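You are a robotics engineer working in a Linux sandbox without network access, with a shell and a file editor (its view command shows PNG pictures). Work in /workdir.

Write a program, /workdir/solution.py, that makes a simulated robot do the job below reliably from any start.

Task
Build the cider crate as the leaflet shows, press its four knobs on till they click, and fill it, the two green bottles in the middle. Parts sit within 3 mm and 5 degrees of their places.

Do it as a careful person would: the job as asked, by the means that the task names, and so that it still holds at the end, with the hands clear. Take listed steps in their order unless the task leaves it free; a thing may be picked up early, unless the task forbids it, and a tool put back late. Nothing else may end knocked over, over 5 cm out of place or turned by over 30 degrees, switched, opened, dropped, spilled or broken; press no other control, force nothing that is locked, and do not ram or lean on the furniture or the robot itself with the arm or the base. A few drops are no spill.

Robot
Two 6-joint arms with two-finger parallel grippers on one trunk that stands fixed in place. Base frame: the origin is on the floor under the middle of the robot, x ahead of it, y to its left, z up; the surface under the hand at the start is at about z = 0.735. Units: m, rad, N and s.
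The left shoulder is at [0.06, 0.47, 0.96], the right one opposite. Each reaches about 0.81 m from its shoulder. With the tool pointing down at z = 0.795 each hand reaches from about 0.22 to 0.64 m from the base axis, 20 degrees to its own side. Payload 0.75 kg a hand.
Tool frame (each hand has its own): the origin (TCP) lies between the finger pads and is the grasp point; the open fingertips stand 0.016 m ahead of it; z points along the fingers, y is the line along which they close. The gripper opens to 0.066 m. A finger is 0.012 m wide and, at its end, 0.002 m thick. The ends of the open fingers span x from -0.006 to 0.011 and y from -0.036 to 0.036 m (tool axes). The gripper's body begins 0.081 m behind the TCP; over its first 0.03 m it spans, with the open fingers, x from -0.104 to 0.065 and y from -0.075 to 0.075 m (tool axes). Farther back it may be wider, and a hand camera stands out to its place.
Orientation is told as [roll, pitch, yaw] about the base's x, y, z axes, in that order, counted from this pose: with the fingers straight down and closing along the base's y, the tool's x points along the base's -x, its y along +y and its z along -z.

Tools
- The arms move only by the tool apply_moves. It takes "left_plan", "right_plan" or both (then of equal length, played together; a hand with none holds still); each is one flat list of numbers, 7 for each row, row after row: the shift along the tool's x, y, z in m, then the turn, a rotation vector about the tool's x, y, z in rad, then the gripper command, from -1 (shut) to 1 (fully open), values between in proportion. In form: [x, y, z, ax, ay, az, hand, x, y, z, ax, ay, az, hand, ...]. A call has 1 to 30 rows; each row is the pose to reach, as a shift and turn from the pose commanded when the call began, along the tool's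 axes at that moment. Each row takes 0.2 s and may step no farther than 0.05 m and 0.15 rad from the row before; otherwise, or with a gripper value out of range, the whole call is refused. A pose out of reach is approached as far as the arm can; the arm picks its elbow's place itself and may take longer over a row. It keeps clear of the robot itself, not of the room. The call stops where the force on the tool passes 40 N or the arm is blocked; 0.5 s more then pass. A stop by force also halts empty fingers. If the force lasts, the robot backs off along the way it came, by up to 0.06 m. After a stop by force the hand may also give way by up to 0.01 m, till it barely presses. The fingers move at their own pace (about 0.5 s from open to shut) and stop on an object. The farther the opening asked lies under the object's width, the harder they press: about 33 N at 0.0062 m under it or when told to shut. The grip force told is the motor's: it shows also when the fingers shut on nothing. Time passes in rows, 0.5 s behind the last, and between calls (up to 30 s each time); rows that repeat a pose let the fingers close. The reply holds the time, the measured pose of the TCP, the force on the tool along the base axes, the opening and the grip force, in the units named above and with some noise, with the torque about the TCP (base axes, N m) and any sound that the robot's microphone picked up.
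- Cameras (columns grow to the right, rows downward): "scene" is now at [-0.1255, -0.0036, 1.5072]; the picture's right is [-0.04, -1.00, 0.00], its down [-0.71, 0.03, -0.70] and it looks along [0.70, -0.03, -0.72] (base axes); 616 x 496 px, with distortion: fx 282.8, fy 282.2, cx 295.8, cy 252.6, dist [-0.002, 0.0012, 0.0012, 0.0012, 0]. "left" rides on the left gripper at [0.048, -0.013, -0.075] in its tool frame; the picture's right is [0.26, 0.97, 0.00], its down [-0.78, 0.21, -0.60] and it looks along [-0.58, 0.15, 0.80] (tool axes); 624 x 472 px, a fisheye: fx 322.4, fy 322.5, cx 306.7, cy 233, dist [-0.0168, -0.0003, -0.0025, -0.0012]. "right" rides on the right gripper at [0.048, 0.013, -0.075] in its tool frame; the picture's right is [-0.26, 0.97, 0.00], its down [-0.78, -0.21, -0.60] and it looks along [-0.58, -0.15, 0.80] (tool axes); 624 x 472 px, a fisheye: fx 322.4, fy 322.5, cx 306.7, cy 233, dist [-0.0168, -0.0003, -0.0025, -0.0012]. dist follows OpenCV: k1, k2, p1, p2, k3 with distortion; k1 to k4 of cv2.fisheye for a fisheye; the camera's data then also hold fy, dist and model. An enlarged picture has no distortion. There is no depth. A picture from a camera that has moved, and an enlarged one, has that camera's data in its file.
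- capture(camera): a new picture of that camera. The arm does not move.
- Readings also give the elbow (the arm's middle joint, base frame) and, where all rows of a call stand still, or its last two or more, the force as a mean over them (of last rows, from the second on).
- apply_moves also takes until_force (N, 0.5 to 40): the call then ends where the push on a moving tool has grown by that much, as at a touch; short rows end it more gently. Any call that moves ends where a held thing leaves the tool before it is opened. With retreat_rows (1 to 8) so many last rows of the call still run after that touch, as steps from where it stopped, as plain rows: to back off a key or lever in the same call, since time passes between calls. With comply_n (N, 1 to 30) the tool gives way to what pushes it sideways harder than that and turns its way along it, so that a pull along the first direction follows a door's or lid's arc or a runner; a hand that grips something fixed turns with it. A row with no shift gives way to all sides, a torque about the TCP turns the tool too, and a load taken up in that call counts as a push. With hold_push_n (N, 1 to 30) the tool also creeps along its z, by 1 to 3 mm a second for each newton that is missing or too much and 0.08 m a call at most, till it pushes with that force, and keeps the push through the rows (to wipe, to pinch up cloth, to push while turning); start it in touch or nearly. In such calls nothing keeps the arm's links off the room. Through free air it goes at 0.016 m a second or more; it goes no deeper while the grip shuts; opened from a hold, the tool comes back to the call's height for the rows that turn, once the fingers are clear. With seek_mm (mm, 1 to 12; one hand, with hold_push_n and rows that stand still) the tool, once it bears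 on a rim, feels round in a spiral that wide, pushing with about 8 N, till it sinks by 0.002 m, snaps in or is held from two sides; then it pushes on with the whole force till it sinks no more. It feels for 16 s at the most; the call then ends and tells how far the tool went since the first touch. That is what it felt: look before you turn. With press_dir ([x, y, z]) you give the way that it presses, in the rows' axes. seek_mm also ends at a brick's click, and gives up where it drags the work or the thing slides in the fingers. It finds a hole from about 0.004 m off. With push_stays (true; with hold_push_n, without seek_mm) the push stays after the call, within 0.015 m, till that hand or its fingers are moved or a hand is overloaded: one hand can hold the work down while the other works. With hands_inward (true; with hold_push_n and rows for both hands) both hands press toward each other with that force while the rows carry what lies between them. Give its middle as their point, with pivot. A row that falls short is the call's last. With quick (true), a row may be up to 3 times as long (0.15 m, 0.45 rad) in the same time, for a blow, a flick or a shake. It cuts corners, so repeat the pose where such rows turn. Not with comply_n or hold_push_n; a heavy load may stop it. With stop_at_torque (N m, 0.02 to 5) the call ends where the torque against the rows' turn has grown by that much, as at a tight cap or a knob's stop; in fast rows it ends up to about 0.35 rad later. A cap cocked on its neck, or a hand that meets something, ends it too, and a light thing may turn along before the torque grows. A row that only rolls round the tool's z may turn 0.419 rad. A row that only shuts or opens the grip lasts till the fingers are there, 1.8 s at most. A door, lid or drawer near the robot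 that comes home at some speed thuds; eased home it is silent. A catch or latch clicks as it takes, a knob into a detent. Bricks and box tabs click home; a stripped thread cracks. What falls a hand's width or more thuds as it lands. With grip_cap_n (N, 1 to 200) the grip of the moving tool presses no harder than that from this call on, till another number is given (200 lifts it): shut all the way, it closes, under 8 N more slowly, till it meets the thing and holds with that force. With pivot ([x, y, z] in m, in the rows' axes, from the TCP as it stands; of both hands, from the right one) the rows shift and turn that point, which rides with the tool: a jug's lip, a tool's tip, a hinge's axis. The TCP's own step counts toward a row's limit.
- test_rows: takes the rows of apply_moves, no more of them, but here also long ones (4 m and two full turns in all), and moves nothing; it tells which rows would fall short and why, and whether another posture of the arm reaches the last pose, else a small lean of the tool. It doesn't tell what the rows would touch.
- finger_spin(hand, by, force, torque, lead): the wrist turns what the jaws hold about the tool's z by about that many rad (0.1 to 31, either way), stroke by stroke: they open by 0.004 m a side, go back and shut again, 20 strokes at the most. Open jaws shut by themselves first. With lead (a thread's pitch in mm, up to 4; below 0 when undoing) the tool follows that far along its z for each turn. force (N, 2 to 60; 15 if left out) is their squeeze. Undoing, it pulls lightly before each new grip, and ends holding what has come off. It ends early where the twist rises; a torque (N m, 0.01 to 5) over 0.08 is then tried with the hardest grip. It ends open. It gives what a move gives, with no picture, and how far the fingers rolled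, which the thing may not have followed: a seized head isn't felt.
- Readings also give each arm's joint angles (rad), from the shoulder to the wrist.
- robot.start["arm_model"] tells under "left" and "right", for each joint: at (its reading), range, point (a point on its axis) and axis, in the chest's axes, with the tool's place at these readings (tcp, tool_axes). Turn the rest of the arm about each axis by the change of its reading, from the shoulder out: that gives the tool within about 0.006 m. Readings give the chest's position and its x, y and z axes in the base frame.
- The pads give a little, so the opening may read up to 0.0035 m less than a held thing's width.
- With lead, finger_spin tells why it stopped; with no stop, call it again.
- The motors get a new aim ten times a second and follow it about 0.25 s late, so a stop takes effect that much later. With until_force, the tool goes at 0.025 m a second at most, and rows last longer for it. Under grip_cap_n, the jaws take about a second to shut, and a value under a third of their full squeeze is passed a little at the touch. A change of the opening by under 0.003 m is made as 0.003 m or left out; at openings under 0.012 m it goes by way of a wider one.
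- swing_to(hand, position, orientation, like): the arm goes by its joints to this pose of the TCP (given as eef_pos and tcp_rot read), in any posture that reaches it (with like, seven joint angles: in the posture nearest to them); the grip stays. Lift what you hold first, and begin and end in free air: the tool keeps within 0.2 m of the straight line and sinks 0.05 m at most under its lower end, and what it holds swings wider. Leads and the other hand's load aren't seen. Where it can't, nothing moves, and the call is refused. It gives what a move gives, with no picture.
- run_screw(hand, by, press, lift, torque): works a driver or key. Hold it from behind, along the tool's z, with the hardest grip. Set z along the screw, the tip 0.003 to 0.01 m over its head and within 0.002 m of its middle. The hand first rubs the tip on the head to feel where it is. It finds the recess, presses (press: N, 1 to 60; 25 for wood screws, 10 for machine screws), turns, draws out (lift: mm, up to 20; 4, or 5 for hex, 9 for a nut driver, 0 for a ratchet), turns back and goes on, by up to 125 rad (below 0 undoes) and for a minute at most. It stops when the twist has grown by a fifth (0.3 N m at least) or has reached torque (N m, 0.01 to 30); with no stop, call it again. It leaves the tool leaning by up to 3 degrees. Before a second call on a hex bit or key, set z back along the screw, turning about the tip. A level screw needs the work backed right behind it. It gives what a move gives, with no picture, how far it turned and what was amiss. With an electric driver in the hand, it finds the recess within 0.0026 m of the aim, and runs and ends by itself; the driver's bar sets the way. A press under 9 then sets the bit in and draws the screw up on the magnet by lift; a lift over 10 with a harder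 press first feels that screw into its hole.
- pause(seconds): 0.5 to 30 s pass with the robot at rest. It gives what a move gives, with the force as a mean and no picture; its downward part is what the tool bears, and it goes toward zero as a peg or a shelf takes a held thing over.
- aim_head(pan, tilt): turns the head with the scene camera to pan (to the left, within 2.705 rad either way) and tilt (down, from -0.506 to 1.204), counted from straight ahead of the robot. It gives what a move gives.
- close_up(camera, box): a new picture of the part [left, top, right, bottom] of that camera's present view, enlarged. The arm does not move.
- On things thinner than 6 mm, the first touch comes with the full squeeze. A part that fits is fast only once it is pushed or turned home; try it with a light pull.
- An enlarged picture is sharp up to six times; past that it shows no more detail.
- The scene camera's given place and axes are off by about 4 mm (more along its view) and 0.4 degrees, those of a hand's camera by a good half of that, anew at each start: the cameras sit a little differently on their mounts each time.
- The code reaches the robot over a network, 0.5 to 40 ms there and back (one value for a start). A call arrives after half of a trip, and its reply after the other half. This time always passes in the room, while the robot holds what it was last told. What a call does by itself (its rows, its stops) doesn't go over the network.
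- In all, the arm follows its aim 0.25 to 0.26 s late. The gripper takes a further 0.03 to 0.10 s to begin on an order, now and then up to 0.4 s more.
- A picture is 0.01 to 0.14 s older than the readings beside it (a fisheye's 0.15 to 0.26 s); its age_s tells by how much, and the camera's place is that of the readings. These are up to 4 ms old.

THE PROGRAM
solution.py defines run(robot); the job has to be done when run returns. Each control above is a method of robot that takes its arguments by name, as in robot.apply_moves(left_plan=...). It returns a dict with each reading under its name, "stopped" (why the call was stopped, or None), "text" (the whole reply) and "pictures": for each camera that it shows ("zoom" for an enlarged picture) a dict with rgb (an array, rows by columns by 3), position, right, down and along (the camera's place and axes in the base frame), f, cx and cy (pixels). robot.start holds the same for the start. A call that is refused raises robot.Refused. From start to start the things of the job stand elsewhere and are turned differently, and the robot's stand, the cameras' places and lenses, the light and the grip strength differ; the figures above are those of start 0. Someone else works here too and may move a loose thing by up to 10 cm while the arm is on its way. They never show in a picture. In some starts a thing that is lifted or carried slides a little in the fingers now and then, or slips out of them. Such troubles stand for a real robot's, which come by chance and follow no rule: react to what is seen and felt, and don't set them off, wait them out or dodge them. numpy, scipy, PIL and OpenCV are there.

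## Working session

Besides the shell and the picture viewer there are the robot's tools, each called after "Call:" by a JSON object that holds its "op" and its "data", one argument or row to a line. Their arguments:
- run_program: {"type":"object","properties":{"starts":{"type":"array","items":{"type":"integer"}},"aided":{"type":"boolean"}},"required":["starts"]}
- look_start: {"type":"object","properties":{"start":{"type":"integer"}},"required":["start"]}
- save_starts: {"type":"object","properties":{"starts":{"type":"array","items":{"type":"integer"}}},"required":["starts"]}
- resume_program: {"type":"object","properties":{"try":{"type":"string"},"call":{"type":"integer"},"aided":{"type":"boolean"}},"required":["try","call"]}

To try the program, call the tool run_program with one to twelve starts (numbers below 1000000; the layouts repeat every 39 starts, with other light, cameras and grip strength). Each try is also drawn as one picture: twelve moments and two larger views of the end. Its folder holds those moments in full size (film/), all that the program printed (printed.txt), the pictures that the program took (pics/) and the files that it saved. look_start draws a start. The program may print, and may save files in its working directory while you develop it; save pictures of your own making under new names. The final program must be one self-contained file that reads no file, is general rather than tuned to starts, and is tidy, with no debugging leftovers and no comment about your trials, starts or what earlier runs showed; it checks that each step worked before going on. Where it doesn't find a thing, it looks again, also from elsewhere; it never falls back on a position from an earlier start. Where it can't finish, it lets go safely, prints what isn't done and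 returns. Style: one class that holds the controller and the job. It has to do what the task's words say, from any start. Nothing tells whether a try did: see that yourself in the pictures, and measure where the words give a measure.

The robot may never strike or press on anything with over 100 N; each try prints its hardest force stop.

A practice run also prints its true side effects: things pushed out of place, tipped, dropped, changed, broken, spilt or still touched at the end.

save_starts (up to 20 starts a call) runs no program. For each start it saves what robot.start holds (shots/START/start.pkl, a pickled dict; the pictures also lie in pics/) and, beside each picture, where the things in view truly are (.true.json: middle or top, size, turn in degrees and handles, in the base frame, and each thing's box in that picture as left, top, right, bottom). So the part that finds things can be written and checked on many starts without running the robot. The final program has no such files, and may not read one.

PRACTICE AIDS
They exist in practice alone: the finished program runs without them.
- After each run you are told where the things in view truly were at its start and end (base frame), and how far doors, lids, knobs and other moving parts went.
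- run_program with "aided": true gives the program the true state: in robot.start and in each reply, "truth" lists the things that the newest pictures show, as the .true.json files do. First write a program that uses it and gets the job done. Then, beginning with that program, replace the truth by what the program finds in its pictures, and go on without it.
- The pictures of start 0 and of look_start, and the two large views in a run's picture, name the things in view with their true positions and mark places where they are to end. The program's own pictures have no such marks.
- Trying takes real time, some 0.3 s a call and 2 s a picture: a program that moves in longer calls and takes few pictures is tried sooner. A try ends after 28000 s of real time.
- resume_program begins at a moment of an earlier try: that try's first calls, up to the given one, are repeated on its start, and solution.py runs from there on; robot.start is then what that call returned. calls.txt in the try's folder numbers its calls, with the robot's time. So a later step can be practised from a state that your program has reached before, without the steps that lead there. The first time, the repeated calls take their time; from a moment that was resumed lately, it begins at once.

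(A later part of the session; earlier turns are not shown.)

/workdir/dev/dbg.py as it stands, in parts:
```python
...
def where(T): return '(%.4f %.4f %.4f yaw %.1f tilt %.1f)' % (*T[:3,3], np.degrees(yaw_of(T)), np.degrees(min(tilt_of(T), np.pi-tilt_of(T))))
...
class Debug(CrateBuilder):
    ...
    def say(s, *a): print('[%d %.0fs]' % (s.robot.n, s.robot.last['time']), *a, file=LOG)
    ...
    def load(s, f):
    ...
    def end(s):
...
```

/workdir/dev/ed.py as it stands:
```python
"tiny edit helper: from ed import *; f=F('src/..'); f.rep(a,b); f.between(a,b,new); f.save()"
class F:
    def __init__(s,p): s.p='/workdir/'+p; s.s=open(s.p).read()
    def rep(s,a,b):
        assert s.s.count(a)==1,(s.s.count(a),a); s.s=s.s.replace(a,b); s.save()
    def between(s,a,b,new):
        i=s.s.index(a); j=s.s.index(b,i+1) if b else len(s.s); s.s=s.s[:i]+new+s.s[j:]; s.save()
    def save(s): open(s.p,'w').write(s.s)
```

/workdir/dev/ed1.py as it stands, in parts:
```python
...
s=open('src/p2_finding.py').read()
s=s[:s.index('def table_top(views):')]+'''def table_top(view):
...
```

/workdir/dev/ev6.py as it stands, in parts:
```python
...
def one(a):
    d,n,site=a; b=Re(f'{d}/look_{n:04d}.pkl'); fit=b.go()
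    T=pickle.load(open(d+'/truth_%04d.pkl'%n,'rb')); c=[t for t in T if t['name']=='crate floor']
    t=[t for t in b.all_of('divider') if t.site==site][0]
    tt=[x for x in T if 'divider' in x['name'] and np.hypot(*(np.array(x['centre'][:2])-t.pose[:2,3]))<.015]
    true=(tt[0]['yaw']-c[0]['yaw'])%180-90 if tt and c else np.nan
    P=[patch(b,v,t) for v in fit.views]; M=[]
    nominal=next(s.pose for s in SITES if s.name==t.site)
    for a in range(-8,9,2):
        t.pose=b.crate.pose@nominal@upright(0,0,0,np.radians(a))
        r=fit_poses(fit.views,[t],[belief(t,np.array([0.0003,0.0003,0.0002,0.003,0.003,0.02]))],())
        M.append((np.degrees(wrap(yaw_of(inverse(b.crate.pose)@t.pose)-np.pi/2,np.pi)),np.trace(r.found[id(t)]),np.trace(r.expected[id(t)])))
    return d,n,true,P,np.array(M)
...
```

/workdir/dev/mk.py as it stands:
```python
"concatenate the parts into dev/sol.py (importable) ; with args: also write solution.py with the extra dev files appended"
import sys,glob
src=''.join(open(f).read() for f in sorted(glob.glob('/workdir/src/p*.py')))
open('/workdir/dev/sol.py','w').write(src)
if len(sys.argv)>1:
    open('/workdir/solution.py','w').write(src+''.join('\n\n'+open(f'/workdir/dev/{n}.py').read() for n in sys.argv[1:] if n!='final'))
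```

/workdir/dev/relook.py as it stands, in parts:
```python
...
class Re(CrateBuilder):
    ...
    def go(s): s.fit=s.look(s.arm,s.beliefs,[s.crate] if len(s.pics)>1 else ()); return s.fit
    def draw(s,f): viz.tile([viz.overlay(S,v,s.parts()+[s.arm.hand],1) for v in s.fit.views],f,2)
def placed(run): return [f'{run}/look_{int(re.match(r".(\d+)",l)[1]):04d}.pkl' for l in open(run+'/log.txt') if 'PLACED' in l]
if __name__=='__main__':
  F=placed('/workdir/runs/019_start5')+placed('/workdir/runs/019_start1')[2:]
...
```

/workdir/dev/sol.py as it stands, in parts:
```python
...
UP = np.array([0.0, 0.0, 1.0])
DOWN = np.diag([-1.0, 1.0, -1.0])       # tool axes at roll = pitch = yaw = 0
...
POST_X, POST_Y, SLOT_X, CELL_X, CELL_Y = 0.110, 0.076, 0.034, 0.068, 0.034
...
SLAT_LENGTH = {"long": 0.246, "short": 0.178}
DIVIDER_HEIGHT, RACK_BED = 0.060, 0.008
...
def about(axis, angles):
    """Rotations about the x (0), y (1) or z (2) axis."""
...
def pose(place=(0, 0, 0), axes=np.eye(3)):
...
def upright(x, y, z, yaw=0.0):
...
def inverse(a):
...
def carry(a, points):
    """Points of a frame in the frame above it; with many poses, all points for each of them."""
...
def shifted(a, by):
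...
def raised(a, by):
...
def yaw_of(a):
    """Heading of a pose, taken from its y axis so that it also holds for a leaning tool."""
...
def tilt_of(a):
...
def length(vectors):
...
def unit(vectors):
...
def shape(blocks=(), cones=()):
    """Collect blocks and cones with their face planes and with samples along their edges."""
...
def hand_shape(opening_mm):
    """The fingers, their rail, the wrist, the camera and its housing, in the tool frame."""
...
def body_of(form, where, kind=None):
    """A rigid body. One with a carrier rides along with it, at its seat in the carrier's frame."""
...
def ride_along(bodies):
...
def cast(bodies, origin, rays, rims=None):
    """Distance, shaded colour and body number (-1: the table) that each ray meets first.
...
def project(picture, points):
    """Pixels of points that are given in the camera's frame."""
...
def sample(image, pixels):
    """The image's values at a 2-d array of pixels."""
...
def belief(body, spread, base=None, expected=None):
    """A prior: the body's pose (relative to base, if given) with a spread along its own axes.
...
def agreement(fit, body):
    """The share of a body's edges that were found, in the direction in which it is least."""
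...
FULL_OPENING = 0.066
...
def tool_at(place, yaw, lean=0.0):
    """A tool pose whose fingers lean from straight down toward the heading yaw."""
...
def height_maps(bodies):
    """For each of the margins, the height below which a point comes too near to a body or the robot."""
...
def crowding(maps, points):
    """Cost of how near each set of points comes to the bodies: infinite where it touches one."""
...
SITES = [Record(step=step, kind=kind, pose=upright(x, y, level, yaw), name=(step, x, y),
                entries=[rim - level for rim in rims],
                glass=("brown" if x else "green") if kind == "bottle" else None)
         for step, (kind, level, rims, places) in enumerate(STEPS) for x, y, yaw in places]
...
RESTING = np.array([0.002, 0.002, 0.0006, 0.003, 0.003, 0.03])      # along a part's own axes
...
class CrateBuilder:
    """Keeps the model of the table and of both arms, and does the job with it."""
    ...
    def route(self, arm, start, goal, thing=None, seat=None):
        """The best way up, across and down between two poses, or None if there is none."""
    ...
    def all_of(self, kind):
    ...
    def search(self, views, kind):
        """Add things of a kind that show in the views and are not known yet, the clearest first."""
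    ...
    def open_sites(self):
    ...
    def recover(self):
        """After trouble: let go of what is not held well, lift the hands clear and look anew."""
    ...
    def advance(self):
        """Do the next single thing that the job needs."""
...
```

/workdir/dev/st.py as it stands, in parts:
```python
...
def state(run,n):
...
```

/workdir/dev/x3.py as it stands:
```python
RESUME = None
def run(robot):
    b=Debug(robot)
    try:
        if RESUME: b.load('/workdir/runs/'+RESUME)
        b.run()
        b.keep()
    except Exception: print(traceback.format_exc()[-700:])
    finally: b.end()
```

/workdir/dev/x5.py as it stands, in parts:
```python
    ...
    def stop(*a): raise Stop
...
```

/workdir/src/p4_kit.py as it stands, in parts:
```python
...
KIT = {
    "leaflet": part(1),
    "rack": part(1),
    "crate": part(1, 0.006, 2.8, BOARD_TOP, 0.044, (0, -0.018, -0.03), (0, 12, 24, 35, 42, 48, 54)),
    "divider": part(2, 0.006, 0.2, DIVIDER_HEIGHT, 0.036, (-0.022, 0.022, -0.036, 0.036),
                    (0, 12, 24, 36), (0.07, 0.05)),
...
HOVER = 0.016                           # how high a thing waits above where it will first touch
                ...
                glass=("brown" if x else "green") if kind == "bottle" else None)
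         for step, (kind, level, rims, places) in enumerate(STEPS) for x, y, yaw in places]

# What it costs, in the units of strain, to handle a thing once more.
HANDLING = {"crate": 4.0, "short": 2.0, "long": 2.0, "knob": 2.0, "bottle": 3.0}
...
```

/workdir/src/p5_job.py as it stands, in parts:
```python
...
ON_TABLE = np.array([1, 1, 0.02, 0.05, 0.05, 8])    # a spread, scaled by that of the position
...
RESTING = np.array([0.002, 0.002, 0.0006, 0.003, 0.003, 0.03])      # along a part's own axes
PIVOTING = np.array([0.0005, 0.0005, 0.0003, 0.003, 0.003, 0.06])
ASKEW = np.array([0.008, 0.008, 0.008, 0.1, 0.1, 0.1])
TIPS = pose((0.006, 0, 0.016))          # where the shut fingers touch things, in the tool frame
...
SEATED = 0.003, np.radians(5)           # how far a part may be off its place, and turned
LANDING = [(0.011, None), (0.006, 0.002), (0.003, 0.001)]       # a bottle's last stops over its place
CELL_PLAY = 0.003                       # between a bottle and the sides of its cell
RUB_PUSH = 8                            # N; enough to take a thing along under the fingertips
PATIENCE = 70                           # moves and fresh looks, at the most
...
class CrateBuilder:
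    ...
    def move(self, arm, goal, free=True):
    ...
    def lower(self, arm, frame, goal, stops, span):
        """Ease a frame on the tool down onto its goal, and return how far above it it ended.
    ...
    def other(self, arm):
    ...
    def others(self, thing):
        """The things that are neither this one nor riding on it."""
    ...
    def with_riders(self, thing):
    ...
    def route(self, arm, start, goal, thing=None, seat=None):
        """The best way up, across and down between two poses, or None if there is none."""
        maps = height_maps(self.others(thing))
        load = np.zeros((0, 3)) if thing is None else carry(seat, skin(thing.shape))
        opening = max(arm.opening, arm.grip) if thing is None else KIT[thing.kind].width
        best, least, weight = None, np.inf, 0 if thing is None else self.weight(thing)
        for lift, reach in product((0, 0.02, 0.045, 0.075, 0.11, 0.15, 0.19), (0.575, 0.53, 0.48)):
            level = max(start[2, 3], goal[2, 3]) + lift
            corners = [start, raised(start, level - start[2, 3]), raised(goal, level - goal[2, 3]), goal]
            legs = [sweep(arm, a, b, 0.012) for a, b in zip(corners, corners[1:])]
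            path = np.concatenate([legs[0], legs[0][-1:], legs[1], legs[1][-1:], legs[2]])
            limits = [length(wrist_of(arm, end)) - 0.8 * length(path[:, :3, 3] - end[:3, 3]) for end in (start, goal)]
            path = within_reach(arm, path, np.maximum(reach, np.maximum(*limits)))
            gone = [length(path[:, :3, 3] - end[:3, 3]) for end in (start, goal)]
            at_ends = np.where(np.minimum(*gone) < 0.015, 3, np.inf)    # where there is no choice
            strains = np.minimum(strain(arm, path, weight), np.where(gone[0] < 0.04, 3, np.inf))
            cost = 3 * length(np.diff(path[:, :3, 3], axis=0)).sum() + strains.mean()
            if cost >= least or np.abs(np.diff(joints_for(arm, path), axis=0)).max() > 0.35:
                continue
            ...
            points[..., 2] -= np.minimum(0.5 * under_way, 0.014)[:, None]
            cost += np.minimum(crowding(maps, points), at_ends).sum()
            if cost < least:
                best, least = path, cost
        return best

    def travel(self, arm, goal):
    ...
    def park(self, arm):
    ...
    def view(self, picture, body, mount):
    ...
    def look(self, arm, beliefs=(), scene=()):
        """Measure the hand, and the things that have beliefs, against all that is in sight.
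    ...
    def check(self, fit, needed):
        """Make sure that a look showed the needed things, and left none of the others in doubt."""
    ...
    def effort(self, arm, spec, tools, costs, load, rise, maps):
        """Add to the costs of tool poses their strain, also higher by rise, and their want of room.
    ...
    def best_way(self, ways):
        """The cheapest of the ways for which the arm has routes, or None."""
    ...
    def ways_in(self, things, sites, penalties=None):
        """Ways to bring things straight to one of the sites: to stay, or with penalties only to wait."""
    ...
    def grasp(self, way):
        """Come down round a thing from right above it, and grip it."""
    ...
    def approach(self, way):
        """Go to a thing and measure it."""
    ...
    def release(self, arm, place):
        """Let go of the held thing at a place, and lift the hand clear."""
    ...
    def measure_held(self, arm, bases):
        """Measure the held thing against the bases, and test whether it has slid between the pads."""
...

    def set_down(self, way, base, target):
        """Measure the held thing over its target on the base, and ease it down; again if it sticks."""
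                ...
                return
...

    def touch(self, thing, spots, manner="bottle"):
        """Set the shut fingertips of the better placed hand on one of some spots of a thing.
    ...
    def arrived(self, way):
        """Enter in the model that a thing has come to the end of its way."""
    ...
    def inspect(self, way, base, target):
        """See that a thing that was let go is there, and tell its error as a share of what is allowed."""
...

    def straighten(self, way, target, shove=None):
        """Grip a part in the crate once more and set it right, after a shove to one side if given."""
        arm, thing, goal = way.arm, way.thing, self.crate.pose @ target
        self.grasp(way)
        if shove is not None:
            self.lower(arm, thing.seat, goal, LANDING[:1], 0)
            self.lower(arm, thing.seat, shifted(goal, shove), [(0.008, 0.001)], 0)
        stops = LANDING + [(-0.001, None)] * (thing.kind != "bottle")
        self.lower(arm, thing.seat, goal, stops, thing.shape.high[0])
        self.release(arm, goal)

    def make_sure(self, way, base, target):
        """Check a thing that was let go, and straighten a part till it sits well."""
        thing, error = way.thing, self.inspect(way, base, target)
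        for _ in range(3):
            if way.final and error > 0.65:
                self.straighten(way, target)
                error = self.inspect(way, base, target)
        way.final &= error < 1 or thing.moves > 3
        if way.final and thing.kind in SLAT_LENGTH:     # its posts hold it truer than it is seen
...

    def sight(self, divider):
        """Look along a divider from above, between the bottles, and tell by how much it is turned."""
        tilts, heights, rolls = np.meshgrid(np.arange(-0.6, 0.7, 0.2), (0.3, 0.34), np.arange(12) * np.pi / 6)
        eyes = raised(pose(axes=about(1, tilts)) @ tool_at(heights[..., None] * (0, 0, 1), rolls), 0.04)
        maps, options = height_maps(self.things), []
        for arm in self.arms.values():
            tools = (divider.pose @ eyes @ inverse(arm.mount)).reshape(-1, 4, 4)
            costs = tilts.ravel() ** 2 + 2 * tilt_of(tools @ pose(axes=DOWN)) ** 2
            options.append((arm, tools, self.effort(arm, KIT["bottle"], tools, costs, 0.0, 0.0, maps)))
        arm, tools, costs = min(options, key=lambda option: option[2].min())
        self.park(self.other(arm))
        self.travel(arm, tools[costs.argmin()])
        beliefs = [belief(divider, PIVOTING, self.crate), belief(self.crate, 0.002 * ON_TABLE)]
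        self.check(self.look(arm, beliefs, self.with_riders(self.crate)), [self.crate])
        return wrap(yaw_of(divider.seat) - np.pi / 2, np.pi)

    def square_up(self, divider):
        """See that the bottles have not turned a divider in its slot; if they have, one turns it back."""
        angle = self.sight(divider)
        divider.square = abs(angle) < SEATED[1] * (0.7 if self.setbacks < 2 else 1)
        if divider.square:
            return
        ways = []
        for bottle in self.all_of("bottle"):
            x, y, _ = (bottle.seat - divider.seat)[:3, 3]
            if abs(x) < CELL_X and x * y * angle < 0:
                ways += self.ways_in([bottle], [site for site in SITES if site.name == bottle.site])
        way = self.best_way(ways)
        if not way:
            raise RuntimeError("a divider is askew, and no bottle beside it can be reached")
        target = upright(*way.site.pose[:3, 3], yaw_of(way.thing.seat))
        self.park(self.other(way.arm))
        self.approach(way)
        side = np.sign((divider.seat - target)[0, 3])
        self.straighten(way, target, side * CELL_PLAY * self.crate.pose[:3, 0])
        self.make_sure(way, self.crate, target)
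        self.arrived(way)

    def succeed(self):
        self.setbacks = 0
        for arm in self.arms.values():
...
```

```bash
cd /workdir/dev; cat > ev9.py <<'E'
"all bottles measured in the first two sights, against the model before and the truth"
from relook import *
import multiprocessing as mp,time
def one(a):
    d,n=a; b=Re(f'{d}/look_{n:04d}.pkl'); B=b.all_of('bottle'); site=lambda t:next(s.pose for s in SITES if s.name==t.site)
    before=[(t.seat-site(t))[:2,3]*1e3 for t in B]
    b.beliefs=[b.beliefs[1]]+[belief(t,RESTING,b.crate) for t in B]; t0=time.time(); fit=b.go(); dt=time.time()-t0
    T=pickle.load(open(d+'/truth_%04d.pkl'%n,'rb')); c=[t for t in T if t['name']=='crate floor']; out=[]
    for t,p in zip(B,before):
        tt=[x for x in T if 'bottle' in x['name'] and np.hypot(*(np.array(x['centre'][:2])-t.pose[:2,3]))<.015]
        true=[np.nan]*2
        if tt and c:
            yaw=yaw_of(b.crate.pose); R=about(2,yaw)[:2,:2]; true=1e3*(np.subtract(tt[0]['centre'],c[0]['centre'])[:2]@R-site(t)[:2,3])
        out.append((*p,*((t.seat-site(t))[:2,3]*1e3),*true,agreement(fit,t)))
    return d,n,np.array(out),dt
if __name__=='__main__':
    np.set_printoptions(precision=1,suppress=True,linewidth=200); C=[]
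    for d in sorted(sum([glob.glob(a) for a in sys.argv[1:]],[])):
        C+=[(d,int(re.search(r'\[(\d+)',l)[1])) for l in open(d+'/log.txt') if 'SIGHT' in l][:1]
    with mp.Pool(2) as p: R=p.map(one,C)
    E=np.vstack([r[2] for r in R]); m=np.isfinite(E[:,4])
    print('before-true',np.sqrt(((E[m,0:2]-E[m,4:6])**2).mean(0)),'after-true',np.sqrt(((E[m,2:4]-E[m,4:6])**2).mean(0)),'after-before',np.sqrt(((E[:,2:4]-E[:,0:2])**2).mean(0)),'time',np.mean([r[3] for r in R]))
    for d,n,o,_ in R:
        for e in o:
            if np.nanmax([length(e[0:2]),length(e[2:4]),length(e[4:6])])>2.1 or length(e[2:4]-e[:2])>1: print(d[-3:],n,e)
E
OMP_NUM_THREADS=1 python ev9.py '/workdir/runs/039_*'
```

```text
before-true [0.6 0.8] after-true [0.7 0.8] after-before [0.3 0.3] time 0.6404878876426003
149 826 [ 1.8  0.5  1.5  0.9  2.6 -0.1  0.7]
152 1036 [-0.6  1.4  0.1  1.5 -1.2  2.   0.7]
155 767 [-1.3  0.4 -1.1  0.3 -2.2 -0.   0.7]
155 767 [-1.3  0.6 -1.1  0.6 -1.8  1.5  0.9]
157 902 [-2.3 -1.8 -2.3 -2.  -3.3 -2.   0.7]
157 902 [-1.1 -0.1 -1.4 -0.8 -2.3 -0.5  0.8]
158 890 [ 0.2 -1.2  0.2 -1.2 -0.8 -2.9  1. ]
158 890 [ 0.8 -0.1  0.9 -1.4  0.1 -1.   0.9]
158 890 [ 1.2 -1.3  1.4 -1.4  1.  -1.8  0.8]
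```

```bash
cd /workdir; grep -E "INSPECT bottle|WAY .* bottle|PLACED bottle" runs/039_start157/log.txt | cut -c1-200; for n in 149 152 153 155 158 161 172 185 186 190; do grep -E "INSPECT bottle|WAY .* bottle|SIGHT" runs/039_start$n/log.txt | sed -n '1,/SIGHT/p' | awk '/WAY/{printf " |"} /INSPECT/{printf " %s",$5}'; echo; done
```

```text
[578 908s] WAY right bottle (6, -0.068, -0.034) RELAY cost 3.2 lean 10 (0.4837 -0.1831 0.7350 yaw 0.0 tilt 0.0) (0.3029 -0.0084 0.7490 yaw 30.2 tilt 0.0)
[608 946s] INSPECT bottle 0.29 [ 0.7 -0.4  0.3] [ 0. -0.  0.]
[608 946s] PLACED bottle False
[608 946s] WAY left bottle (6, 0.068, 0.034)  cost 0.2 lean 20 (0.3035 -0.0083 0.7493 yaw 30.2 tilt 0.0) (0.4385 0.0601 0.7490 yaw 75.2 tilt 0.0)
[648 1001s] INSPECT bottle 0.85 [2.4 0.9 0.2] [-0.1  0.1 -0.2]
[663 1016s] INSPECT bottle 0.16 [-0.1 -0.5  0.1] [-0.   0.   0.2]
[663 1016s] PLACED bottle True
[663 1016s] WAY right bottle (6, 0, 0.034)  cost 0.9 lean 38 (0.4773 -0.2916 0.7350 yaw -0.0 tilt 0.0) (0.3708 0.0608 0.7490 yaw 75.4 tilt 0.0)
[700 1067s] INSPECT bottle 0.13 [-0.3  0.   0.3] [-0. -0.  0.]
[700 1067s] PLACED bottle True
[700 1067s] WAY right bottle (6, 0.068, -0.034)  cost 0.5 lean 30 (0.4921 -0.3811 0.7350 yaw -0.0 tilt 0.0) (0.4392 -0.0067 0.7491 yaw 0.4 tilt 0.0)
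[732 1109s] INSPECT bottle 0.23 [ 0.2 -0.2  0.6] [ 0.1  0.  -0. ]
[732 1109s] PLACED bottle True
[732 1109s] WAY right bottle (6, -0.068, 0.034)  cost 0.4 lean 30 (0.5925 -0.3971 0.7350 yaw 0.0 tilt 0.0) (0.3028 0.0603 0.7491 yaw 15.4 tilt 0.0)
[774 1164s] INSPECT bottle 0.78 [ 1.7 -1.5  0.5] [ 0.  0. -0.]
[785 1176s] INSPECT bottle 0.43 [0.8 1.  0.4] [ 0.1  0.  -0. ]
[785 1176s] PLACED bottle True
[785 1176s] WAY right bottle (6, 0, -0.034)  cost 0.8 lean 38 (0.6395 -0.3008 0.7350 yaw 0.4 tilt 0.0) (0.3712 -0.0072 0.7491 yaw 0.4 tilt 0.0)
[823 1228s] INSPECT bottle 0.90 [2.4 0.9 0.7] [ 0.  0. -0.]
[839 1246s] INSPECT bottle 0.68 [-0.8 -1.8  0.7] [ 0. -0.  0.]
[854 1263s] INSPECT bottle 0.77 [-1.8 -1.3  0.6] [-0. -0.  0.]
[869 1280s] INSPECT bottle 0.97 [-2.3 -1.8  0.4] [-0.1 -0.1  0. ]
[869 1280s] PLACED bottle True
[869 1280s] WAY right bottle (6, -0.068, -0.034)  cost 0.7 lean 38 (0.5868 -0.1855 0.7350 yaw 0.0 tilt 0.0) (0.3032 -0.0079 0.7491 yaw -44.5 tilt 0.0)
[898 1319s] INSPECT bottle 0.36 [-0.7 -0.8  0.1] [ 0. -0.  0.]
[898 1319s] PLACED bottle True
 | 0.12 | 0.63 | 0.14 | 1.48 0.34 | 0.21 | 0.48
 | 0.89 | 0.31 | 0.66 | 0.47 | 0.61 | 0.54 | 0.72 | 0.29 | 0.65 | 0.74 0.17 | 0.56
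 | 0.62 | 0.26 | | 0.29 | 0.28 | 0.59 | 0.47 | 0.75 0.92 0.55
 | 0.24 | 0.41 | 0.34 | 0.47 | 0.49 | 0.90 0.40
 | 1.08 0.73 0.40 | 1.06 0.59 | 0.29 | 0.26 | 0.44 | 0.49
 | 0.10 | 0.30 | 0.31 | 0.53 | 0.46 | 1.21 0.91 0.56
 | 0.56 | 0.32 | 0.36 | 0.29 | 0.39 | 0.35 | 0.55 | 0.43
 | | 0.89 0.35 | 0.32 | 1.00 0.32 | 0.54 | 0.55 | 0.33
 | 0.41 | 0.31 | 0.62 | 0.45 | 0.50 | 0.57 | 0.43 | 0.75 0.23
 | 0.36 | | 0.28 | 1.38 | 0.48 | 0.78 | 0.93 0.27 | 1.54 | 0.70 1.08 0.09 | 0.21 | 0.69 0.34 | 0.24 | 0.71 0.91 0.30
```

```bash
cd /workdir; cp -r src dev/src_bak_9; cat src/p2_finding.py | sed -n 1,115p; grep -n "def sight\|def square_up\|def straighten\|def set_down\|def lower\|def make_sure" -A8 dev/dbg.py | head -90
```

```text
# ---------------------------------------------------------------- finding things by colour

CELL = 0.002                                        # side of a cell of the maps of the table
MAP_CORNER, MAP_SIZE = np.array([0.05, -0.95]), (500, 950)
MAP_POINTS = MAP_CORNER + CELL * np.moveaxis(np.indices(MAP_SIZE), 0, -1)

# What shows each kind from above: colour, half length, half width, height and least match.
MARKS = {
    "leaflet": ("white", 0.205, 0.008, 0.005, 0.20),
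    "crate": ("warm", 0.125, 0.090, 0.014, 0.45),
    "long": ("warm", 0.123, 0.013, 0.015, 0.40),
    "short": ("green", 0.089, 0.013, 0.015, 0.40),
    "divider": ("white", 0.066, 0.006, 0.062, 0.30),
    "bottle": ("warm", 0.014, 0.014, 0.166, 0.35),
    "knob": ("yellow", 0.012, 0.012, 0.014, 0.30),
}
ROUND = ("bottle", "knob")


def colour_masks(image):
    """Which pixels have the colours of the kit, once the picture is balanced on the table."""
    def hues(colours):
        red, green, blue = np.moveaxis(np.log(colours + 8), -1, 0)
        return red - green, blue - green, colours.max(-1)

    redness, blueness, level = hues(image)
    table = image[(redness > 0.22) & (blueness > -0.2) & (level > 50)]
    if len(table) > 5000:
        redness, blueness, level = hues(image * (RED / np.median(table, 0)).astype(np.float32))
    return {"table": (redness > 0.2) & (blueness > -0.15) & (level > 78),
            "warm": (np.abs(redness - 0.1) < 0.23) & (blueness < -0.06) & (level > 110),
            "yellow": (np.abs(redness - 0.1) < 0.25) & (blueness < -0.5) & (level > 90),
            "green": (redness < -0.2) & (blueness > -0.4) & (level > 70),
            "white": (np.abs(redness) < 0.15) & (blueness > -0.07) & (level > 120)}


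def colour_map(views, colour, height):
    """Where a level plane shows the colour and no known thing or arm is in the way."""
    points = np.dstack([MAP_POINTS, np.full(MAP_SIZE, TABLE + height)])
    result = np.zeros(MAP_SIZE, bool)
    for view in views:
        eye = view.body.pose @ view.mount
        seen = carry(inverse(eye), points)
        pixels = project(view.picture, seen)
        shown = sample(colour_masks(view.image)[colour].astype(np.float32), pixels) > 0.5
        shown &= in_picture(view.picture, seen, pixels, 1) & ~result
        rays = points[shown] - eye[:3, 3]
        depth, _, owner = cast(view.things + view.robot, eye[:3, 3], unit(rays))
        shown[shown] = (owner < 0) | (depth > length(rays) + 0.03)
        result |= shown
    return result


def sightings(views, kind, table, count):
    """The likeliest places of things of a kind that stand on the table, the best one first."""
    colour, half_length, half_width, height, least = MARKS[kind]
    shown = colour_map(views, colour, height).astype(np.float32)
    rim = 0.007
    half = int((np.hypot(half_length, half_width) + 2 * rim) / CELL)
    offsets = CELL * (np.moveaxis(np.indices((2 * half + 1,) * 2), 0, -1) - half)
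    best, best_yaw = np.zeros((2, *MAP_SIZE))
    for yaw in [0.0] if kind in ROUND else np.radians(np.arange(-180, 0, 4)):
        local = np.abs(offsets @ about(2, yaw)[:2, :2])
        outside = (length(local) - half_length if kind in ROUND else
                   (local - (half_length, half_width)).max(-1))
        inner, ring = outside < 0, (outside > 0.002) & (outside < 0.002 + rim)
        match = cv2.filter2D(shown, -1, (inner / inner.sum() - ring / ring.sum()).astype(np.float32))
        best_yaw[match > best] = yaw
        best = np.maximum(match, best)
    best *= table > 0.01
    places = []
    while len(places) < count and best.max() > least:
        cell = np.unravel_index(best.argmax(), MAP_SIZE)
        places.append(upright(*MAP_POINTS[cell], TABLE, best_yaw[cell]))
        local = np.abs((MAP_POINTS - MAP_POINTS[cell]) @ places[-1][:2, :2])
        best[(local < (half_length + 0.008, half_width + 0.008)).all(-1)] = 0
    return places


def glass_colour(views, bottle):
    """Whether a bottle is green or brown, from its neck and shoulder."""
    angle, height = np.meshgrid(np.linspace(0, 2 * np.pi, 24), np.linspace(0.10, 0.155, 12))
    radius = np.interp(height, (0.099, 0.138), (BOTTLE_RADIUS, 0.012))
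    points = carry(bottle.pose, np.dstack([radius * np.cos(angle), radius * np.sin(angle), height]))
    votes = 0
    for view in views:
        eye = view.body.pose @ view.mount
        seen, rays = carry(inverse(eye), points), (points - eye[:3, 3]).reshape(-1, 3)
        pixels = project(view.picture, seen)
        clear = cast(view.things + view.robot, eye[:3, 3], unit(rays))[0] > length(rays) - 0.002
        colours = sample(view.image, pixels)[in_picture(view.picture, seen, pixels) &
                                             clear.reshape(angle.shape)]
        votes += np.sign(colours[:, 1] - colours[:, 0]).sum()
    return "green" if votes > 0 else "brown"


def table_top(view):
    """Map of how far inside the table's edge each cell lies; the table stands square to the robot."""
    shown = colour_map([view], "table", 0)
    rows = slice(175, 350)
    for _ in range(2):
        columns = best_stretch(shown[rows].mean(0))
        rows = best_stretch(shown[:, columns].mean(1))
    inside = np.zeros(MAP_SIZE, np.uint8)
    inside[rows, columns] = 1
    return CELL * cv2.distanceTransform(inside, cv2.DIST_L2, 5)


def best_stretch(shares):
    """The run of a map's rows or columns in which a good share of the cells is marked."""
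    total = np.cumsum(shares - 0.3)
    end = (total - np.minimum.accumulate(total)).argmax()
    return slice(total[:end + 1].argmin() + 1, end + 1)
34:    def lower(s, arm, frame, goal, stops, span):
35-        n = s.robot.n; h = super().lower(arm, frame, goal, stops, span); here = arm.hand.pose @ frame
36-        s.say('    lower', s.robot.n - n, 'calls, ends', mm((here-goal)[:3,3]), mm(turn_of(here @ inverse(goal))))
37-        return h
38-    def look(s, arm, beliefs=(), scene=()):
39-        h = arm.hand.pose; bodies = [x for x in s.parts() if any(x is b.body or x is b.base for b in beliefs)]; old = [b.pose for b in bodies]
40-        before = pickle.dumps((s.things, s.arms, s.head, s.crate, arm.name, beliefs)); s.robot.truth = []; r = super().look(arm, beliefs, scene)
41-        if s.robot.truth: pickle.dump(s.robot.truth, open('truth_%04d.pkl' % s.robot.n, 'wb'))
42-        pickle.dump((before, [v.picture for v in r.views]), open('look_%04d.pkl' % s.robot.n, 'wb'))
--
57:    def straighten(s, way, target, shove=None): s.say('STRAIGHTEN', '' if shove is None else 'SHOVE'); super().straighten(way, target, shove)
58:    def sight(s, d):
59-        r = super().sight(d); s.say('SIGHT', d.site, '%.1f' % np.degrees(r)); return r
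60-    def rub(s, arm, t, shift):
61-        p = t.pose; s.say('DRAG', t.kind, t.on_edge, where(p), mm(shift)); super().rub(arm, t, shift); s.say('DRAGGED', t.on_edge, where(t.pose), any(t is o for o in s.things))
62-    def press(s, knob):
63-        s.say('PRESS', knob.site)
64-        try: super().press(knob)
65-        finally: s.say('PRESSED', s.snapped)
66-    def rehearse(s, st, p, lim):
```

```bash
cd /workdir; cat > /tmp/e1.py <<'E'
import sys; sys.path.insert(0,'/workdir/dev')
from ed import *
f=F('src/p2_finding.py')
f.rep('''def table_top(view):''','''def turn_in_slot(view, place, others):
    """How far a divider is turned from its place, going by the dark gaps beside its top.

    Only what shows against the crate counts, since the bottles mirror the divider.
    """
    angles = np.radians(np.arange(-10, 10.1, 0.5))
    along, side, across = np.meshgrid(np.arange(-0.062, 0.063, 0.001), (-1, 1), (0, 0.0024, 0.0045))
    top = np.stack([along, side * across, 0 * along + DIVIDER_HEIGHT], -1).reshape(-1, 3)
    points, eye = carry(place @ upright(0, 0, 0, angles), top), view.body.pose @ view.mount
    light = np.log(20 + sample(view.image, project(view.picture, carry(inverse(eye), points))).min(-1))
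    steps = np.clip(np.minimum(light[:, 0::3], light[:, 1::3]) - light[:, 2::3], -0.3, 1)
    bodies, rays = others + view.robot, (points[:, 1::3] - eye[:3, 3]).reshape(-1, 3)
    depth, _, owner = cast(bodies, eye[:3, 3], unit(rays))
    glass = [number for number, body in enumerate(bodies) if body.glass]
    clear = (depth > length(rays) + 0.002) & ~np.isin(owner, glass)
    return angles[((steps * clear.reshape(steps.shape)).sum(1) - 100 * angles ** 2).argmax()]


def table_top(view):''')
f=F('src/p5_job.py')
f.rep('''PIVOTING = np.array([0.0005, 0.0005, 0.0003, 0.003, 0.003, 0.06])
''','')
f.rep('''CELL_PLAY = 0.003                       # between a bottle and the sides of its cell
''','''SHOVE = 0.0015                          # how far a bottle goes past its place to turn a divider back
''')
f.rep('''            at_ends = np.where(np.minimum(*gone) < 0.015, 3, np.inf)    # where there is no choice
''','''            forced = (np.minimum(*gone) < 0.015) | (np.arange(len(path)) < len(legs[0]))    # no choice there
''')
f.rep('''np.minimum(crowding(maps, points), at_ends).sum()''','''np.minimum(crowding(maps, points), np.where(forced, 3, np.inf)).sum()''')
f.between('''    def set_down(self, way, base, target):''','''    def touch(self, thing''','''    def slide_down(self, arm, goal):
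        """Let a slat down its posts, drawn outward to pass the dividers' ends; tell how high it ends."""
        slat, start = arm.held, self.crate.pose
        outward, height = unit((goal - start)[:3, 3] * (1, 1, 0)), (slat.pose - goal)[2, 3]
        for pull, first in ((0.0025, -0.01), (0.005, 0.003), (0.0075, 0.003)):
            stops = [(max(stop, -0.002), None) for stop in np.arange(height + first, -0.012, -0.01)]
            height = self.lower(arm, slat.seat, shifted(goal, pull * outward), stops, slat.shape.high[0])
            if height < 0.003:
                break
        self.crate.pose = shifted(start, 0.7 * (pull - 0.001) * outward)
        ride_along(self.things)
        return height

    def set_down(self, way, base, target):
        """Measure the held thing over its target on the base, and ease it down; again if it sticks."""
        arm, thing = way.arm, way.thing
        entries = way.site.entries if way.site else []
        threaded = entries[0] - 0.01 if entries and thing.kind in SLAT_LENGTH else 0
        stops = [(way.rise - HOVER + 0.008, 0.002), (way.rise - HOVER + 0.004, 0.001 if entries else 0.002)]
        while stops[-1][0] > threaded:
            close = any(-0.004 < stops[-1][0] - entry < 0.013 for entry in entries)
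            stops.append((max(stops[-1][0] - (0.003 if close else 0.01), -0.002), None))
        if way.final and thing.kind == "bottle":        # nothing guides it in its cell
            stops = [stop for stop in stops if stop[0] > LANDING[0][0] + 0.002] + LANDING
        jammed = False
        for _ in range(4):
            if not jammed:
                self.measure_held(arm, [base] if way.site else [])
            height = self.lower(arm, thing.seat, base.pose @ target, stops, thing.shape.high[0])
            if threaded and height < threaded:
                height = self.slide_down(arm, base.pose @ target)
            if height < 0.005:
                return
            above = raised(base.pose @ target, way.rise)
            self.move(arm, above @ inverse(thing.seat), free=False)
            jammed = (above - thing.pose)[2, 3] > 0.007         # the crate hangs on it
        raise RuntimeError(f"a {thing.kind} does not go down")

''')
f.between('''    def straighten(self, way, target, shove=None):''','''        way.final &= error < 1''','''    def straighten(self, way, target, shove=None):
        """Grip a part in the crate once more and set it right, after a shove to one side if given."""
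        arm, thing, goal = way.arm, way.thing, self.crate.pose @ target
        self.grasp(way)
        if shove is not None:
            self.lower(arm, thing.seat, shifted(goal, shove), LANDING[:2], thing.shape.high[0])
        stops = LANDING + [(-0.001, None)] * (thing.kind != "bottle")
        self.lower(arm, thing.seat, goal, stops, thing.shape.high[0])
        self.release(arm, goal)

    def make_sure(self, way, base, target):
        """Check a thing that was let go, and straighten a part till it sits well."""
        thing, error = way.thing, self.inspect(way, base, target)
        for enough in (0.65, 0.7, 0.75, 0.8, 0.8, 0.8):
            if way.final and error > enough:
                self.straighten(way, target)
                error = self.inspect(way, base, target)
''')
f.between('''    def sight(self, divider):''','''    def succeed(self):''','''    def sight(self, divider):
        """Look along a divider from above, measure the bottles, and tell by how much it is turned."""
        tilts, heights, rolls = np.meshgrid(np.arange(-0.6, 0.7, 0.2), (0.28, 0.32), np.arange(12) * np.pi / 6)
        eyes = raised(pose(axes=about(1, tilts)) @ tool_at(heights[..., None] * UP, rolls), 0.04)
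        eyes = eyes @ pose(axes=about(0, -0.35))        # so that it shows beyond the fingertips
        place, maps, options = SITE_NAMED[divider.site].pose, height_maps(self.things), []
        for arm in self.arms.values():
            tools = (self.crate.pose @ place @ eyes @ inverse(arm.mount)).reshape(-1, 4, 4)
            costs = 3 * tilts.ravel() ** 2 + 2 * tilt_of(tools @ pose(axes=DOWN)) ** 2
            options.append((arm, tools, self.effort(arm, KIT["bottle"], tools, costs, 0.0, 0.0, maps)))
        arm, tools, costs = min(options, key=lambda option: option[2].min())
        self.park(self.other(arm))
        arm.grip = FULL_OPENING
        self.travel(arm, tools[costs.argmin()])
        beliefs = [belief(bottle, RESTING, self.crate) for bottle in self.all_of("bottle")]
        fit = self.look(arm, beliefs + [belief(self.crate, 0.002 * ON_TABLE)], self.with_riders(self.crate))
        self.check(fit, [self.crate])
        angle = turn_in_slot(fit.views[0], self.crate.pose @ place, self.others(divider))
        divider.seat = place @ upright(0, 0, 0, angle)
        return angle

    def square_up(self, divider):
        """See that the filling has not turned a divider or pushed a bottle aside; if it has, set that right.

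        A divider is turned back by one of the bottles that it has come nearer to.
        """
        angle, share, ways = self.sight(divider), 0.65 if self.setbacks < 3 else 0.85, []
        askew, culprits = abs(angle) > share * SEATED[1], []
        for bottle in self.all_of("bottle"):
            x, y, _ = (bottle.seat - divider.seat)[:3, 3]
            off = length((bottle.seat - SITE_NAMED[bottle.site].pose)[:2, 3])
            if abs(x) < CELL_X and x * y * angle < 0 if askew else off > (share + 0.15) * SEATED[0]:
                culprits.append(bottle)
                ways += self.ways_in([bottle], [SITE_NAMED[bottle.site]])
        divider.square = not culprits
        way = self.best_way(ways)
        if way:
            target = upright(*way.site.pose[:3, 3], yaw_of(way.thing.seat))
            side = np.sign((divider.seat - target)[0, 3])
            self.park(self.other(way.arm))
            self.approach(way)
            self.straighten(way, target, side * SHOVE * self.crate.pose[:3, 0] if askew else None)
            self.make_sure(way, self.crate, target)
            self.arrived(way)
        if culprits:
            raise RuntimeError("a divider was askew" if askew else "a bottle was off its place")

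''')
f=F('src/p4_kit.py')
f.rep('''for x, y, yaw in places]
''','''for x, y, yaw in places]
SITE_NAMED = {site.name: site for site in SITES}
''')
E
python /tmp/e1.py; python dev/mk.py; cat dev/t22.py | head -40; cat dev/x10.py
```

```text
"offline: viewpoints and shoves at the end states"
from st import *
import glob,time
class Stop(Exception): pass
for d in sorted(glob.glob('/workdir/runs/03[78]_*')):
    n=int(sorted(glob.glob(d+'/state_*'))[-1][-8:-4]); b=state(d.split('/')[-1],n); out=[]
    if b.open_sites(): continue
    for t in b.all_of('divider'):
        def travel(arm,goal):
            out.append('%s lean%.0f%s'%(arm.name[0],180-np.degrees(tilt_of(goal)),'' if b.route(arm,arm.hand.pose,goal) is not None else ' NOROUTE'))
            eye=(goal@arm.mount)[:3,3]; P=carry(t.pose,[(x,0,.0599) for x in np.linspace(-.06,.06,21)]); raise Stop
        b.travel=travel; b.park=lambda a:None
        try: CrateBuilder.sight(b,t)
        except Stop: pass
        for ang in (-.1,.1):
            b.sight=lambda t:ang
            def app(way): out.append('%.0f'%way.cost); raise Stop
            b.approach=app
            try: b.square_up(t)
            except Stop: pass
            except RuntimeError: out.append('NONE')
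    print(d[-3:],*out)
def run(robot):
    b=Debug(robot)
    try:
        b.load('/workdir/runs/028_start76/state_0417.pkl'); b.table=table_top(b.view(b.lens,b.head,pose())); b.survey()
        for _ in range(3):
            try: b.advance()
            except RuntimeError as e: b.recover()
    except Exception: print(traceback.format_exc()[-700:])
    finally: b.end()
```

```bash
cd /workdir; for n in 152 158 190 156 172; do echo $n $(ls runs/039_start$n | grep state_ | tr -dc '0-9\n' | tr '\n' ' '); done; cd dev; cat > ev10.py <<'E'
from relook import *
import multiprocessing as mp
def one(a):
    d,n,site=a; b=Re(f'{d}/look_{n:04d}.pkl'); fit=b.go()
    T=pickle.load(open(d+'/truth_%04d.pkl'%n,'rb')); c=[t for t in T if t['name']=='crate floor']
    t=[t for t in b.all_of('divider') if t.site==site][0]
    tt=[x for x in T if 'divider' in x['name'] and np.hypot(*(np.array(x['centre'][:2])-t.pose[:2,3]))<.015]
    true=(tt[0]['yaw']-c[0]['yaw'])%180-90 if tt and c else np.nan
    return true,np.degrees(turn_in_slot(fit.views[0],b.crate.pose@SITE_NAMED[site].pose,b.others(t)))
if __name__=='__main__':
    C=[]
    for d in sorted(sum([glob.glob(a) for a in sys.argv[1:]],[])):
        C+=[(d,int(re.search(r'\[(\d+)',l)[1]),eval(re.search(r'SIGHT (\(.*\))',l)[1])) for l in open(d+'/log.txt') if 'SIGHT' in l]
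    with mp.Pool(2) as p: R=np.array(p.map(one,C))
    for v in np.unique(R[:,0]): print(v,R[R[:,0]==v,1].round(1).tolist())
E
OMP_NUM_THREADS=1 python ev10.py '/workdir/runs/039_*'; cat > t22.py <<'E'
"offline: viewpoints and shoves at the end states"
from st import *
import glob,time
class Stop(Exception): pass
for d in sorted(glob.glob('/workdir/runs/03[89]_*')):
    n=int(sorted(glob.glob(d+'/state_*'))[-1][-8:-4]); b=state(d.split('/')[-1],n); out=[]
    if b.open_sites(): continue
    for t in b.all_of('divider'):
        def travel(arm,goal):
            eye=goal@arm.mount; P=carry(t.pose,[(x,0,.0599) for x in np.linspace(-.06,.06,21)]); r=P-eye[:3,3]
            hand=body_of(hand_shape(66),goal); vis=cast(b.things+[hand],eye[:3,3],unit(r))[0]>length(r)-.002
            s=carry(inverse(eye),P); ang=np.degrees(np.arctan2(-s[:,1],s[:,2])).max()
            out.append('%s lean%.0f vis%d up%.0f%s'%(arm.name[0],180-np.degrees(tilt_of(goal)),vis.sum(),ang,'' if b.route(arm,arm.hand.pose,goal) is not None else ' NOROUTE')); raise Stop
        b.travel=travel; b.park=lambda a:None
        try: CrateBuilder.sight(b,t)
        except Stop: pass
        for ang in (-.1,.1):
            b.sight=lambda t:ang
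            def app(way): out.append('%.0f'%way.cost); raise Stop
            b.approach=app
            try: b.square_up(t)
            except Stop: pass
            except RuntimeError: out.append('NONE')
    print(d[-3:],*out)
E
OMP_NUM_THREADS=1 python t22.py
```

```text
152 0015 0036 0057 0077 0111 0144 0165 0195 0214 0247 0260 0293 0322 0350 0379 0404 0431 0455 0480 0490 0515 0531 0553 0563 0588 0602 0626 0641 0676 0712 0747 0778 0816 0849 0880 0912 0943 0991 1031 1036 1075 1079 1106 1110 1149 1160 1191 1194 1214 1217 1244 1247 1267 1270 1290 1293 1335 1338 1366 1369 1389 1392 1417
158 0015 0038 0063 0084 0112 0142 0178 0203 0240 0273 0320 0347 0366 0398 0430 0460 0488 0500 0560 0573 0600 0610 0631 0641 0710 0757 0790 0819 0854 0884 0908 0934 0956 0981 1006 1017 1050 1088 1113 1117 1125
190 0015 0037 0056 0076 0097 0122 0153 0226 0250 0270 0302 0334 0366 0400 0429 0457 0482 0506 0528 0552 0563 0590 0613 0622 0644 0668 0678 0704 0717 0740 0762 0796 0825 0860 0881 0961 0986 1054 1080 1134 1158 1223 1248 1271 1274 1302 1305 1329 1332 1362 1365 1407 1410 1415
156 0015 0039 0060 0084 0118 0151 0166 0197 0218 0252 0265 0281 0295 0311 0345 0431
172 0015 0038 0063 0087 0119 0153 0174 0208 0241 0260 0331 0344 0376 0409 0439 0458 0485 0524 0553 0578 0601 0613 0636 0648 0674 0685 0709 0724 0760 0799 0833 0870 0904 0942 0980 1016 1022 1027
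-8.0 [-7.0]
-4.0 [-3.5, -2.5, -2.5, -3.0, -2.5, -2.5, -3.0, -2.5, -3.5, -3.0, -4.0, -3.5]
-3.0 [-3.0, -2.5, -3.0, -2.5, 0.0, -3.5, -3.5]
-2.0 [-1.0]
-1.0 [0.0, -1.5, -1.0, 0.0]
0.0 [-0.5, 0.0, 0.5, 0.5, 0.5, 0.5, -0.5, -0.5, 0.0, -0.5, 0.0, -1.0, -0.5, -0.5, 0.0, -0.5, 0.5]
1.0 [1.0, 1.0, 0.5, 0.5, 0.5, 0.5, 2.0, 1.0, 1.0, 1.5, 1.5, 1.5, 1.5]
2.0 [2.0, 2.0, 2.5, 1.5, 2.0]
3.0 [3.0]
4.0 [3.5, 3.0]
132 r lean15 vis21 up26 0 0 r lean17 vis21 up31 0 0
133 l lean5 vis21 up32 0 0 l lean17 vis21 up31 0 0
134 r lean5 vis21 up33 0 0 r lean5 vis21 up33 0 0
136 r lean5 vis21 up33 0 0 r lean5 vis21 up32 0 0
137 r lean5 vis21 up33 0 0 r lean5 vis21 up33 0 0
138 l lean5 vis21 up33 0 0 l lean9 vis21 up31 0 0
141 r lean5 vis21 up33 0 0 l lean9 vis21 up31 0 0
142 l lean17 vis21 up33 0 0 l lean5 vis21 up33 0 0
143 l lean9 vis21 up31 0 0 l lean5 vis21 up32 0 0
145 l lean17 vis21 up33 0 0 l lean9 vis21 up31 0 0
146 l lean17 vis21 up31 0 0 l lean15 vis21 up26 0 0
149 r lean5 vis21 up33 0 0 r lean5 vis21 up33 0 0
152 l lean5 vis21 up32 0 0 l lean5 vis13 up32 0 0
153 l lean16 vis21 up31 0 0 l lean16 vis21 up33 0 0
155 l lean17 vis21 up31 0 0 l lean15 vis21 up27 0 0
157 l lean17 vis21 up33 0 0 l lean9 vis21 up31 0 0
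158 l lean9 vis21 up31 0 0 r lean9 vis21 up31 0 0
161 r lean5 vis21 up33 0 0 r lean5 vis21 up33 0 0
172 l lean5 vis21 up33 0 0 l lean17 vis21 up31 0 0
185 l lean9 vis21 up31 0 0 r lean5 vis21 up33 0 0
186 l lean5 vis21 up32 0 0 l lean9 vis21 up31 0 0
190 l lean17 vis21 up33 0 0 l lean5 vis21 up32 0 0
```

```bash
cd /workdir; sed -i "s#^RESUME = .*#RESUME = '039_start158/state_1050.pkl'#" dev/x3.py; python dev/mk.py dbg x3; grep -n "def load" -A14 dev/dbg.py; sed -n 1048,1052p runs/039_start158/calls.txt | cut -c1-150
```

```text
83:    def load(s, f):
84-        vars(s).update(pickle.load(open(f, 'rb'))); s.robot.n = int(f[-8:-4]); s.t0 = time.time()
85-        s.room = {site.name: room_in_crate(site.kind, site.pose, site.step) for site in SITES}
86-        for t in s.things: t.on_edge = getattr(t, 'on_edge', False); t.square = getattr(t, 'square', False); t.shape = SHAPES[(t.glass or t.kind) + ' on edge' * t.on_edge]
87-        for a in s.arms.values(): a.failures = getattr(a, 'failures', [])
88-        ride_along(s.things)
89-    def survey(s):
90-        old = list(s.things); P = [t.pose for t in old]
91-        try: super().survey()
92-        finally: s.say('SURVEY head', mm(twist(inverse(s.head_belief.expected) @ s.head.pose)), 'new', [(t.kind, where(t.pose)) for t in s.things if t.kind != 'rack' and not any(t is o for o in old)] if old else len(s.things), 'gone', [(o.kind, where(p)) for o, p in zip(old, P) if o.kind != 'rack' and not any(t is o for t in s.things)],
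93-                       'moved', [(o.kind, mm((o.pose-p)[:2,3]).tolist()) for o, p in zip(old, P) if length((o.pose-p)[:2,3]) > .003 and not o.carrier], 'missing', s.missing())
94-    def end(s):
95-        print(*['  %s %s %s %s' % (t.kind, t.glass or '', t.site or '', where(t.pose)) for t in s.things], sep='\n', file=open('things.txt', 'w'))
96-        print('real %.0f s, in calls %.0f s; open sites %d' % (time.time()-s.t0, s.robot.spent, len(s.open_sites())))
1048 1515.0 s apply_moves
1049 1515.0 s capture
1050 1515.1 s close_up
1051 1518.2 s apply_moves
1052 1518.2 s capture
```

Call:
{"op": "resume_program", "data": {
  "try": "039_start158",
  "call": 1050,
  "aided": true
}}

```text
start 158: the program ran to its end; ended at 1649 s after 85 calls; force stops 0; side effects: none; picture: runs/040_start158/film.png
truly, at the start (base frame, m): crate floor middle [0.491, -0.045, 0.785], turned -91.0 degrees; short slat middle [0.541, 0.12, 0.744], turned 2.0 degrees; long slat middle [0.288, 0.284, 0.744], turned -94.0 degrees; short slat middle [0.523, 0.198, 0.744], turned 4.0 degrees; long slat middle [0.366, 0.268, 0.744], turned -94.0 degrees; short slat middle [0.592, 0.27, 0.744], turned -5.0 degrees; long slat middle [0.304, -0.005, 0.744], turned -90.0 degrees; short slat middle [0.528, 0.358, 0.744], turned -25.0 degrees; long slat middle [0.348, -0.017, 0.744], turned -89.0 degrees; cross divider middle [0.34, -0.23, 0.773], turned 0.0 degrees; cross divider middle [0.34, -0.28, 0.773], turned 0.0 degrees; stubby cider bottle middle [0.497, -0.232, 0.82], turned -83.0 degrees; stubby apple juice bottle middle [0.484, -0.319, 0.82], turned 44.0 degrees; stubby cider bottle middle [0.374, -0.448, 0.82], turned -59.0 degrees; stubby cider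 bottle middle [0.597, -0.252, 0.82], turned 174.0 degrees; stubby apple juice bottle middle [0.57, -0.345, 0.82], turned -90.0 degrees
truly, at the end (base frame, m): crate floor middle [0.334, 0.005, 0.785], turned -92.0 degrees; short slat middle [0.33, -0.105, 0.794], turned -2.0 degrees; long slat middle [0.41, 0.002, 0.812], turned 88.0 degrees; short slat middle [0.338, 0.115, 0.794], turned -2.0 degrees; long slat middle [0.257, 0.008, 0.776], turned -92.0 degrees; short slat middle [0.33, -0.105, 0.758], turned -2.0 degrees; long slat middle [0.41, 0.002, 0.776], turned -92.0 degrees; short slat middle [0.338, 0.115, 0.758], turned -2.0 degrees; long slat middle [0.257, 0.007, 0.812], turned -92.0 degrees; cross divider middle [0.333, -0.029, 0.779], turned -3.0 degrees; cross divider middle [0.335, 0.038, 0.779], turned -1.0 degrees; stubby cider bottle middle [0.372, 0.073, 0.834], turned 120.0 degrees; stubby apple juice bottle middle [0.369, 0.003, 0.834], turned 87.0 degrees; stubby cider bottle middle [0.302, 0.073, 0.834], turned 103.0 degrees; stubby cider bottle middle [0.365, -0.065, 0.834], turned -98.0 degrees; stubby apple juice bottle middle [0.3, 0.007, 0.834], turned -32.0 degrees
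Looking anew: a divider was askew
Looking anew: a bottle was off its place
The crate is built, its knobs have clicked and it is filled.
real 140 s, in calls 133 s; open sites 0
```

```bash
cd /workdir; grep -E "SIGHT|STRAIGHTEN|INSPECT|TROUBLE|lower" runs/040_start158/log.txt | cut -c1-160; python dev/tr.py 'runs/040_*'; sed -i "s#^RESUME = .*#RESUME = '039_start172/state_0260.pkl'#" dev/x3.py; cat >> dev/x11.py <<'E'
def run(robot):
    b=Debug(robot)
    try:
        b.load('/workdir/runs/039_start172/state_0260.pkl')
        while b.open_sites()[0].step<5:
            try: b.advance()
            except RuntimeError as e: b.say('TROUBLE',e); b.recover()
    except Exception: print(traceback.format_exc()[-700:])
    finally: b.end()
E
python dev/mk.py dbg x11
```

```text
[1053 1518s] SIGHT (0, 0.034, 0) -7.5
[1057 1526s] STRAIGHTEN SHOVE
[1060 1530s]     lower 3 calls, ends [-0.3  0.8 -1. ] [-1.1 -1.2  0.5]
[1064 1535s]     lower 3 calls, ends [ 0.6 -0.2  6.5] [ 6.1  3.5 -0.9]
[1068 1540s]     lower 4 calls, ends [-0.7  0.2  4.2] [21.3 14.6 -6.1]
[1072 1543s] INSPECT bottle 0.27 [-0.3  0.8  0.1] [-0.1 -0.   0.1]
[1072 1543s] TROUBLE RuntimeError('a divider was askew') 
[1086 1562s] SIGHT (0, 0.034, 0) 1.0
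[1092 1576s] SIGHT (0, -0.034, 0) -0.5
[1098 1592s] STRAIGHTEN 
[1101 1596s]     lower 3 calls, ends [-0.1  1.3 -1.4] [-1.8  1.1 -1.6]
[1109 1605s]     lower 7 calls, ends [0.6 0.1 4.3] [-11.4 -10.1   5.1]
[1113 1608s] INSPECT bottle 0.35 [ 0.5 -0.8  0.5] [-0.  0. -0.]
[1113 1608s] TROUBLE RuntimeError('a bottle was off its place') 
[1127 1627s] SIGHT (0, 0.034, 0) 1.0
[1133 1642s] SIGHT (0, -0.034, 0) -0.5
start158 1053:B-1° 1053:A-8° 1072:A1° | (-1.3 1.6) (0.8 1.0) (1.2 -0.4) (0.9 -0.6) (-0.8 -0.0)
```

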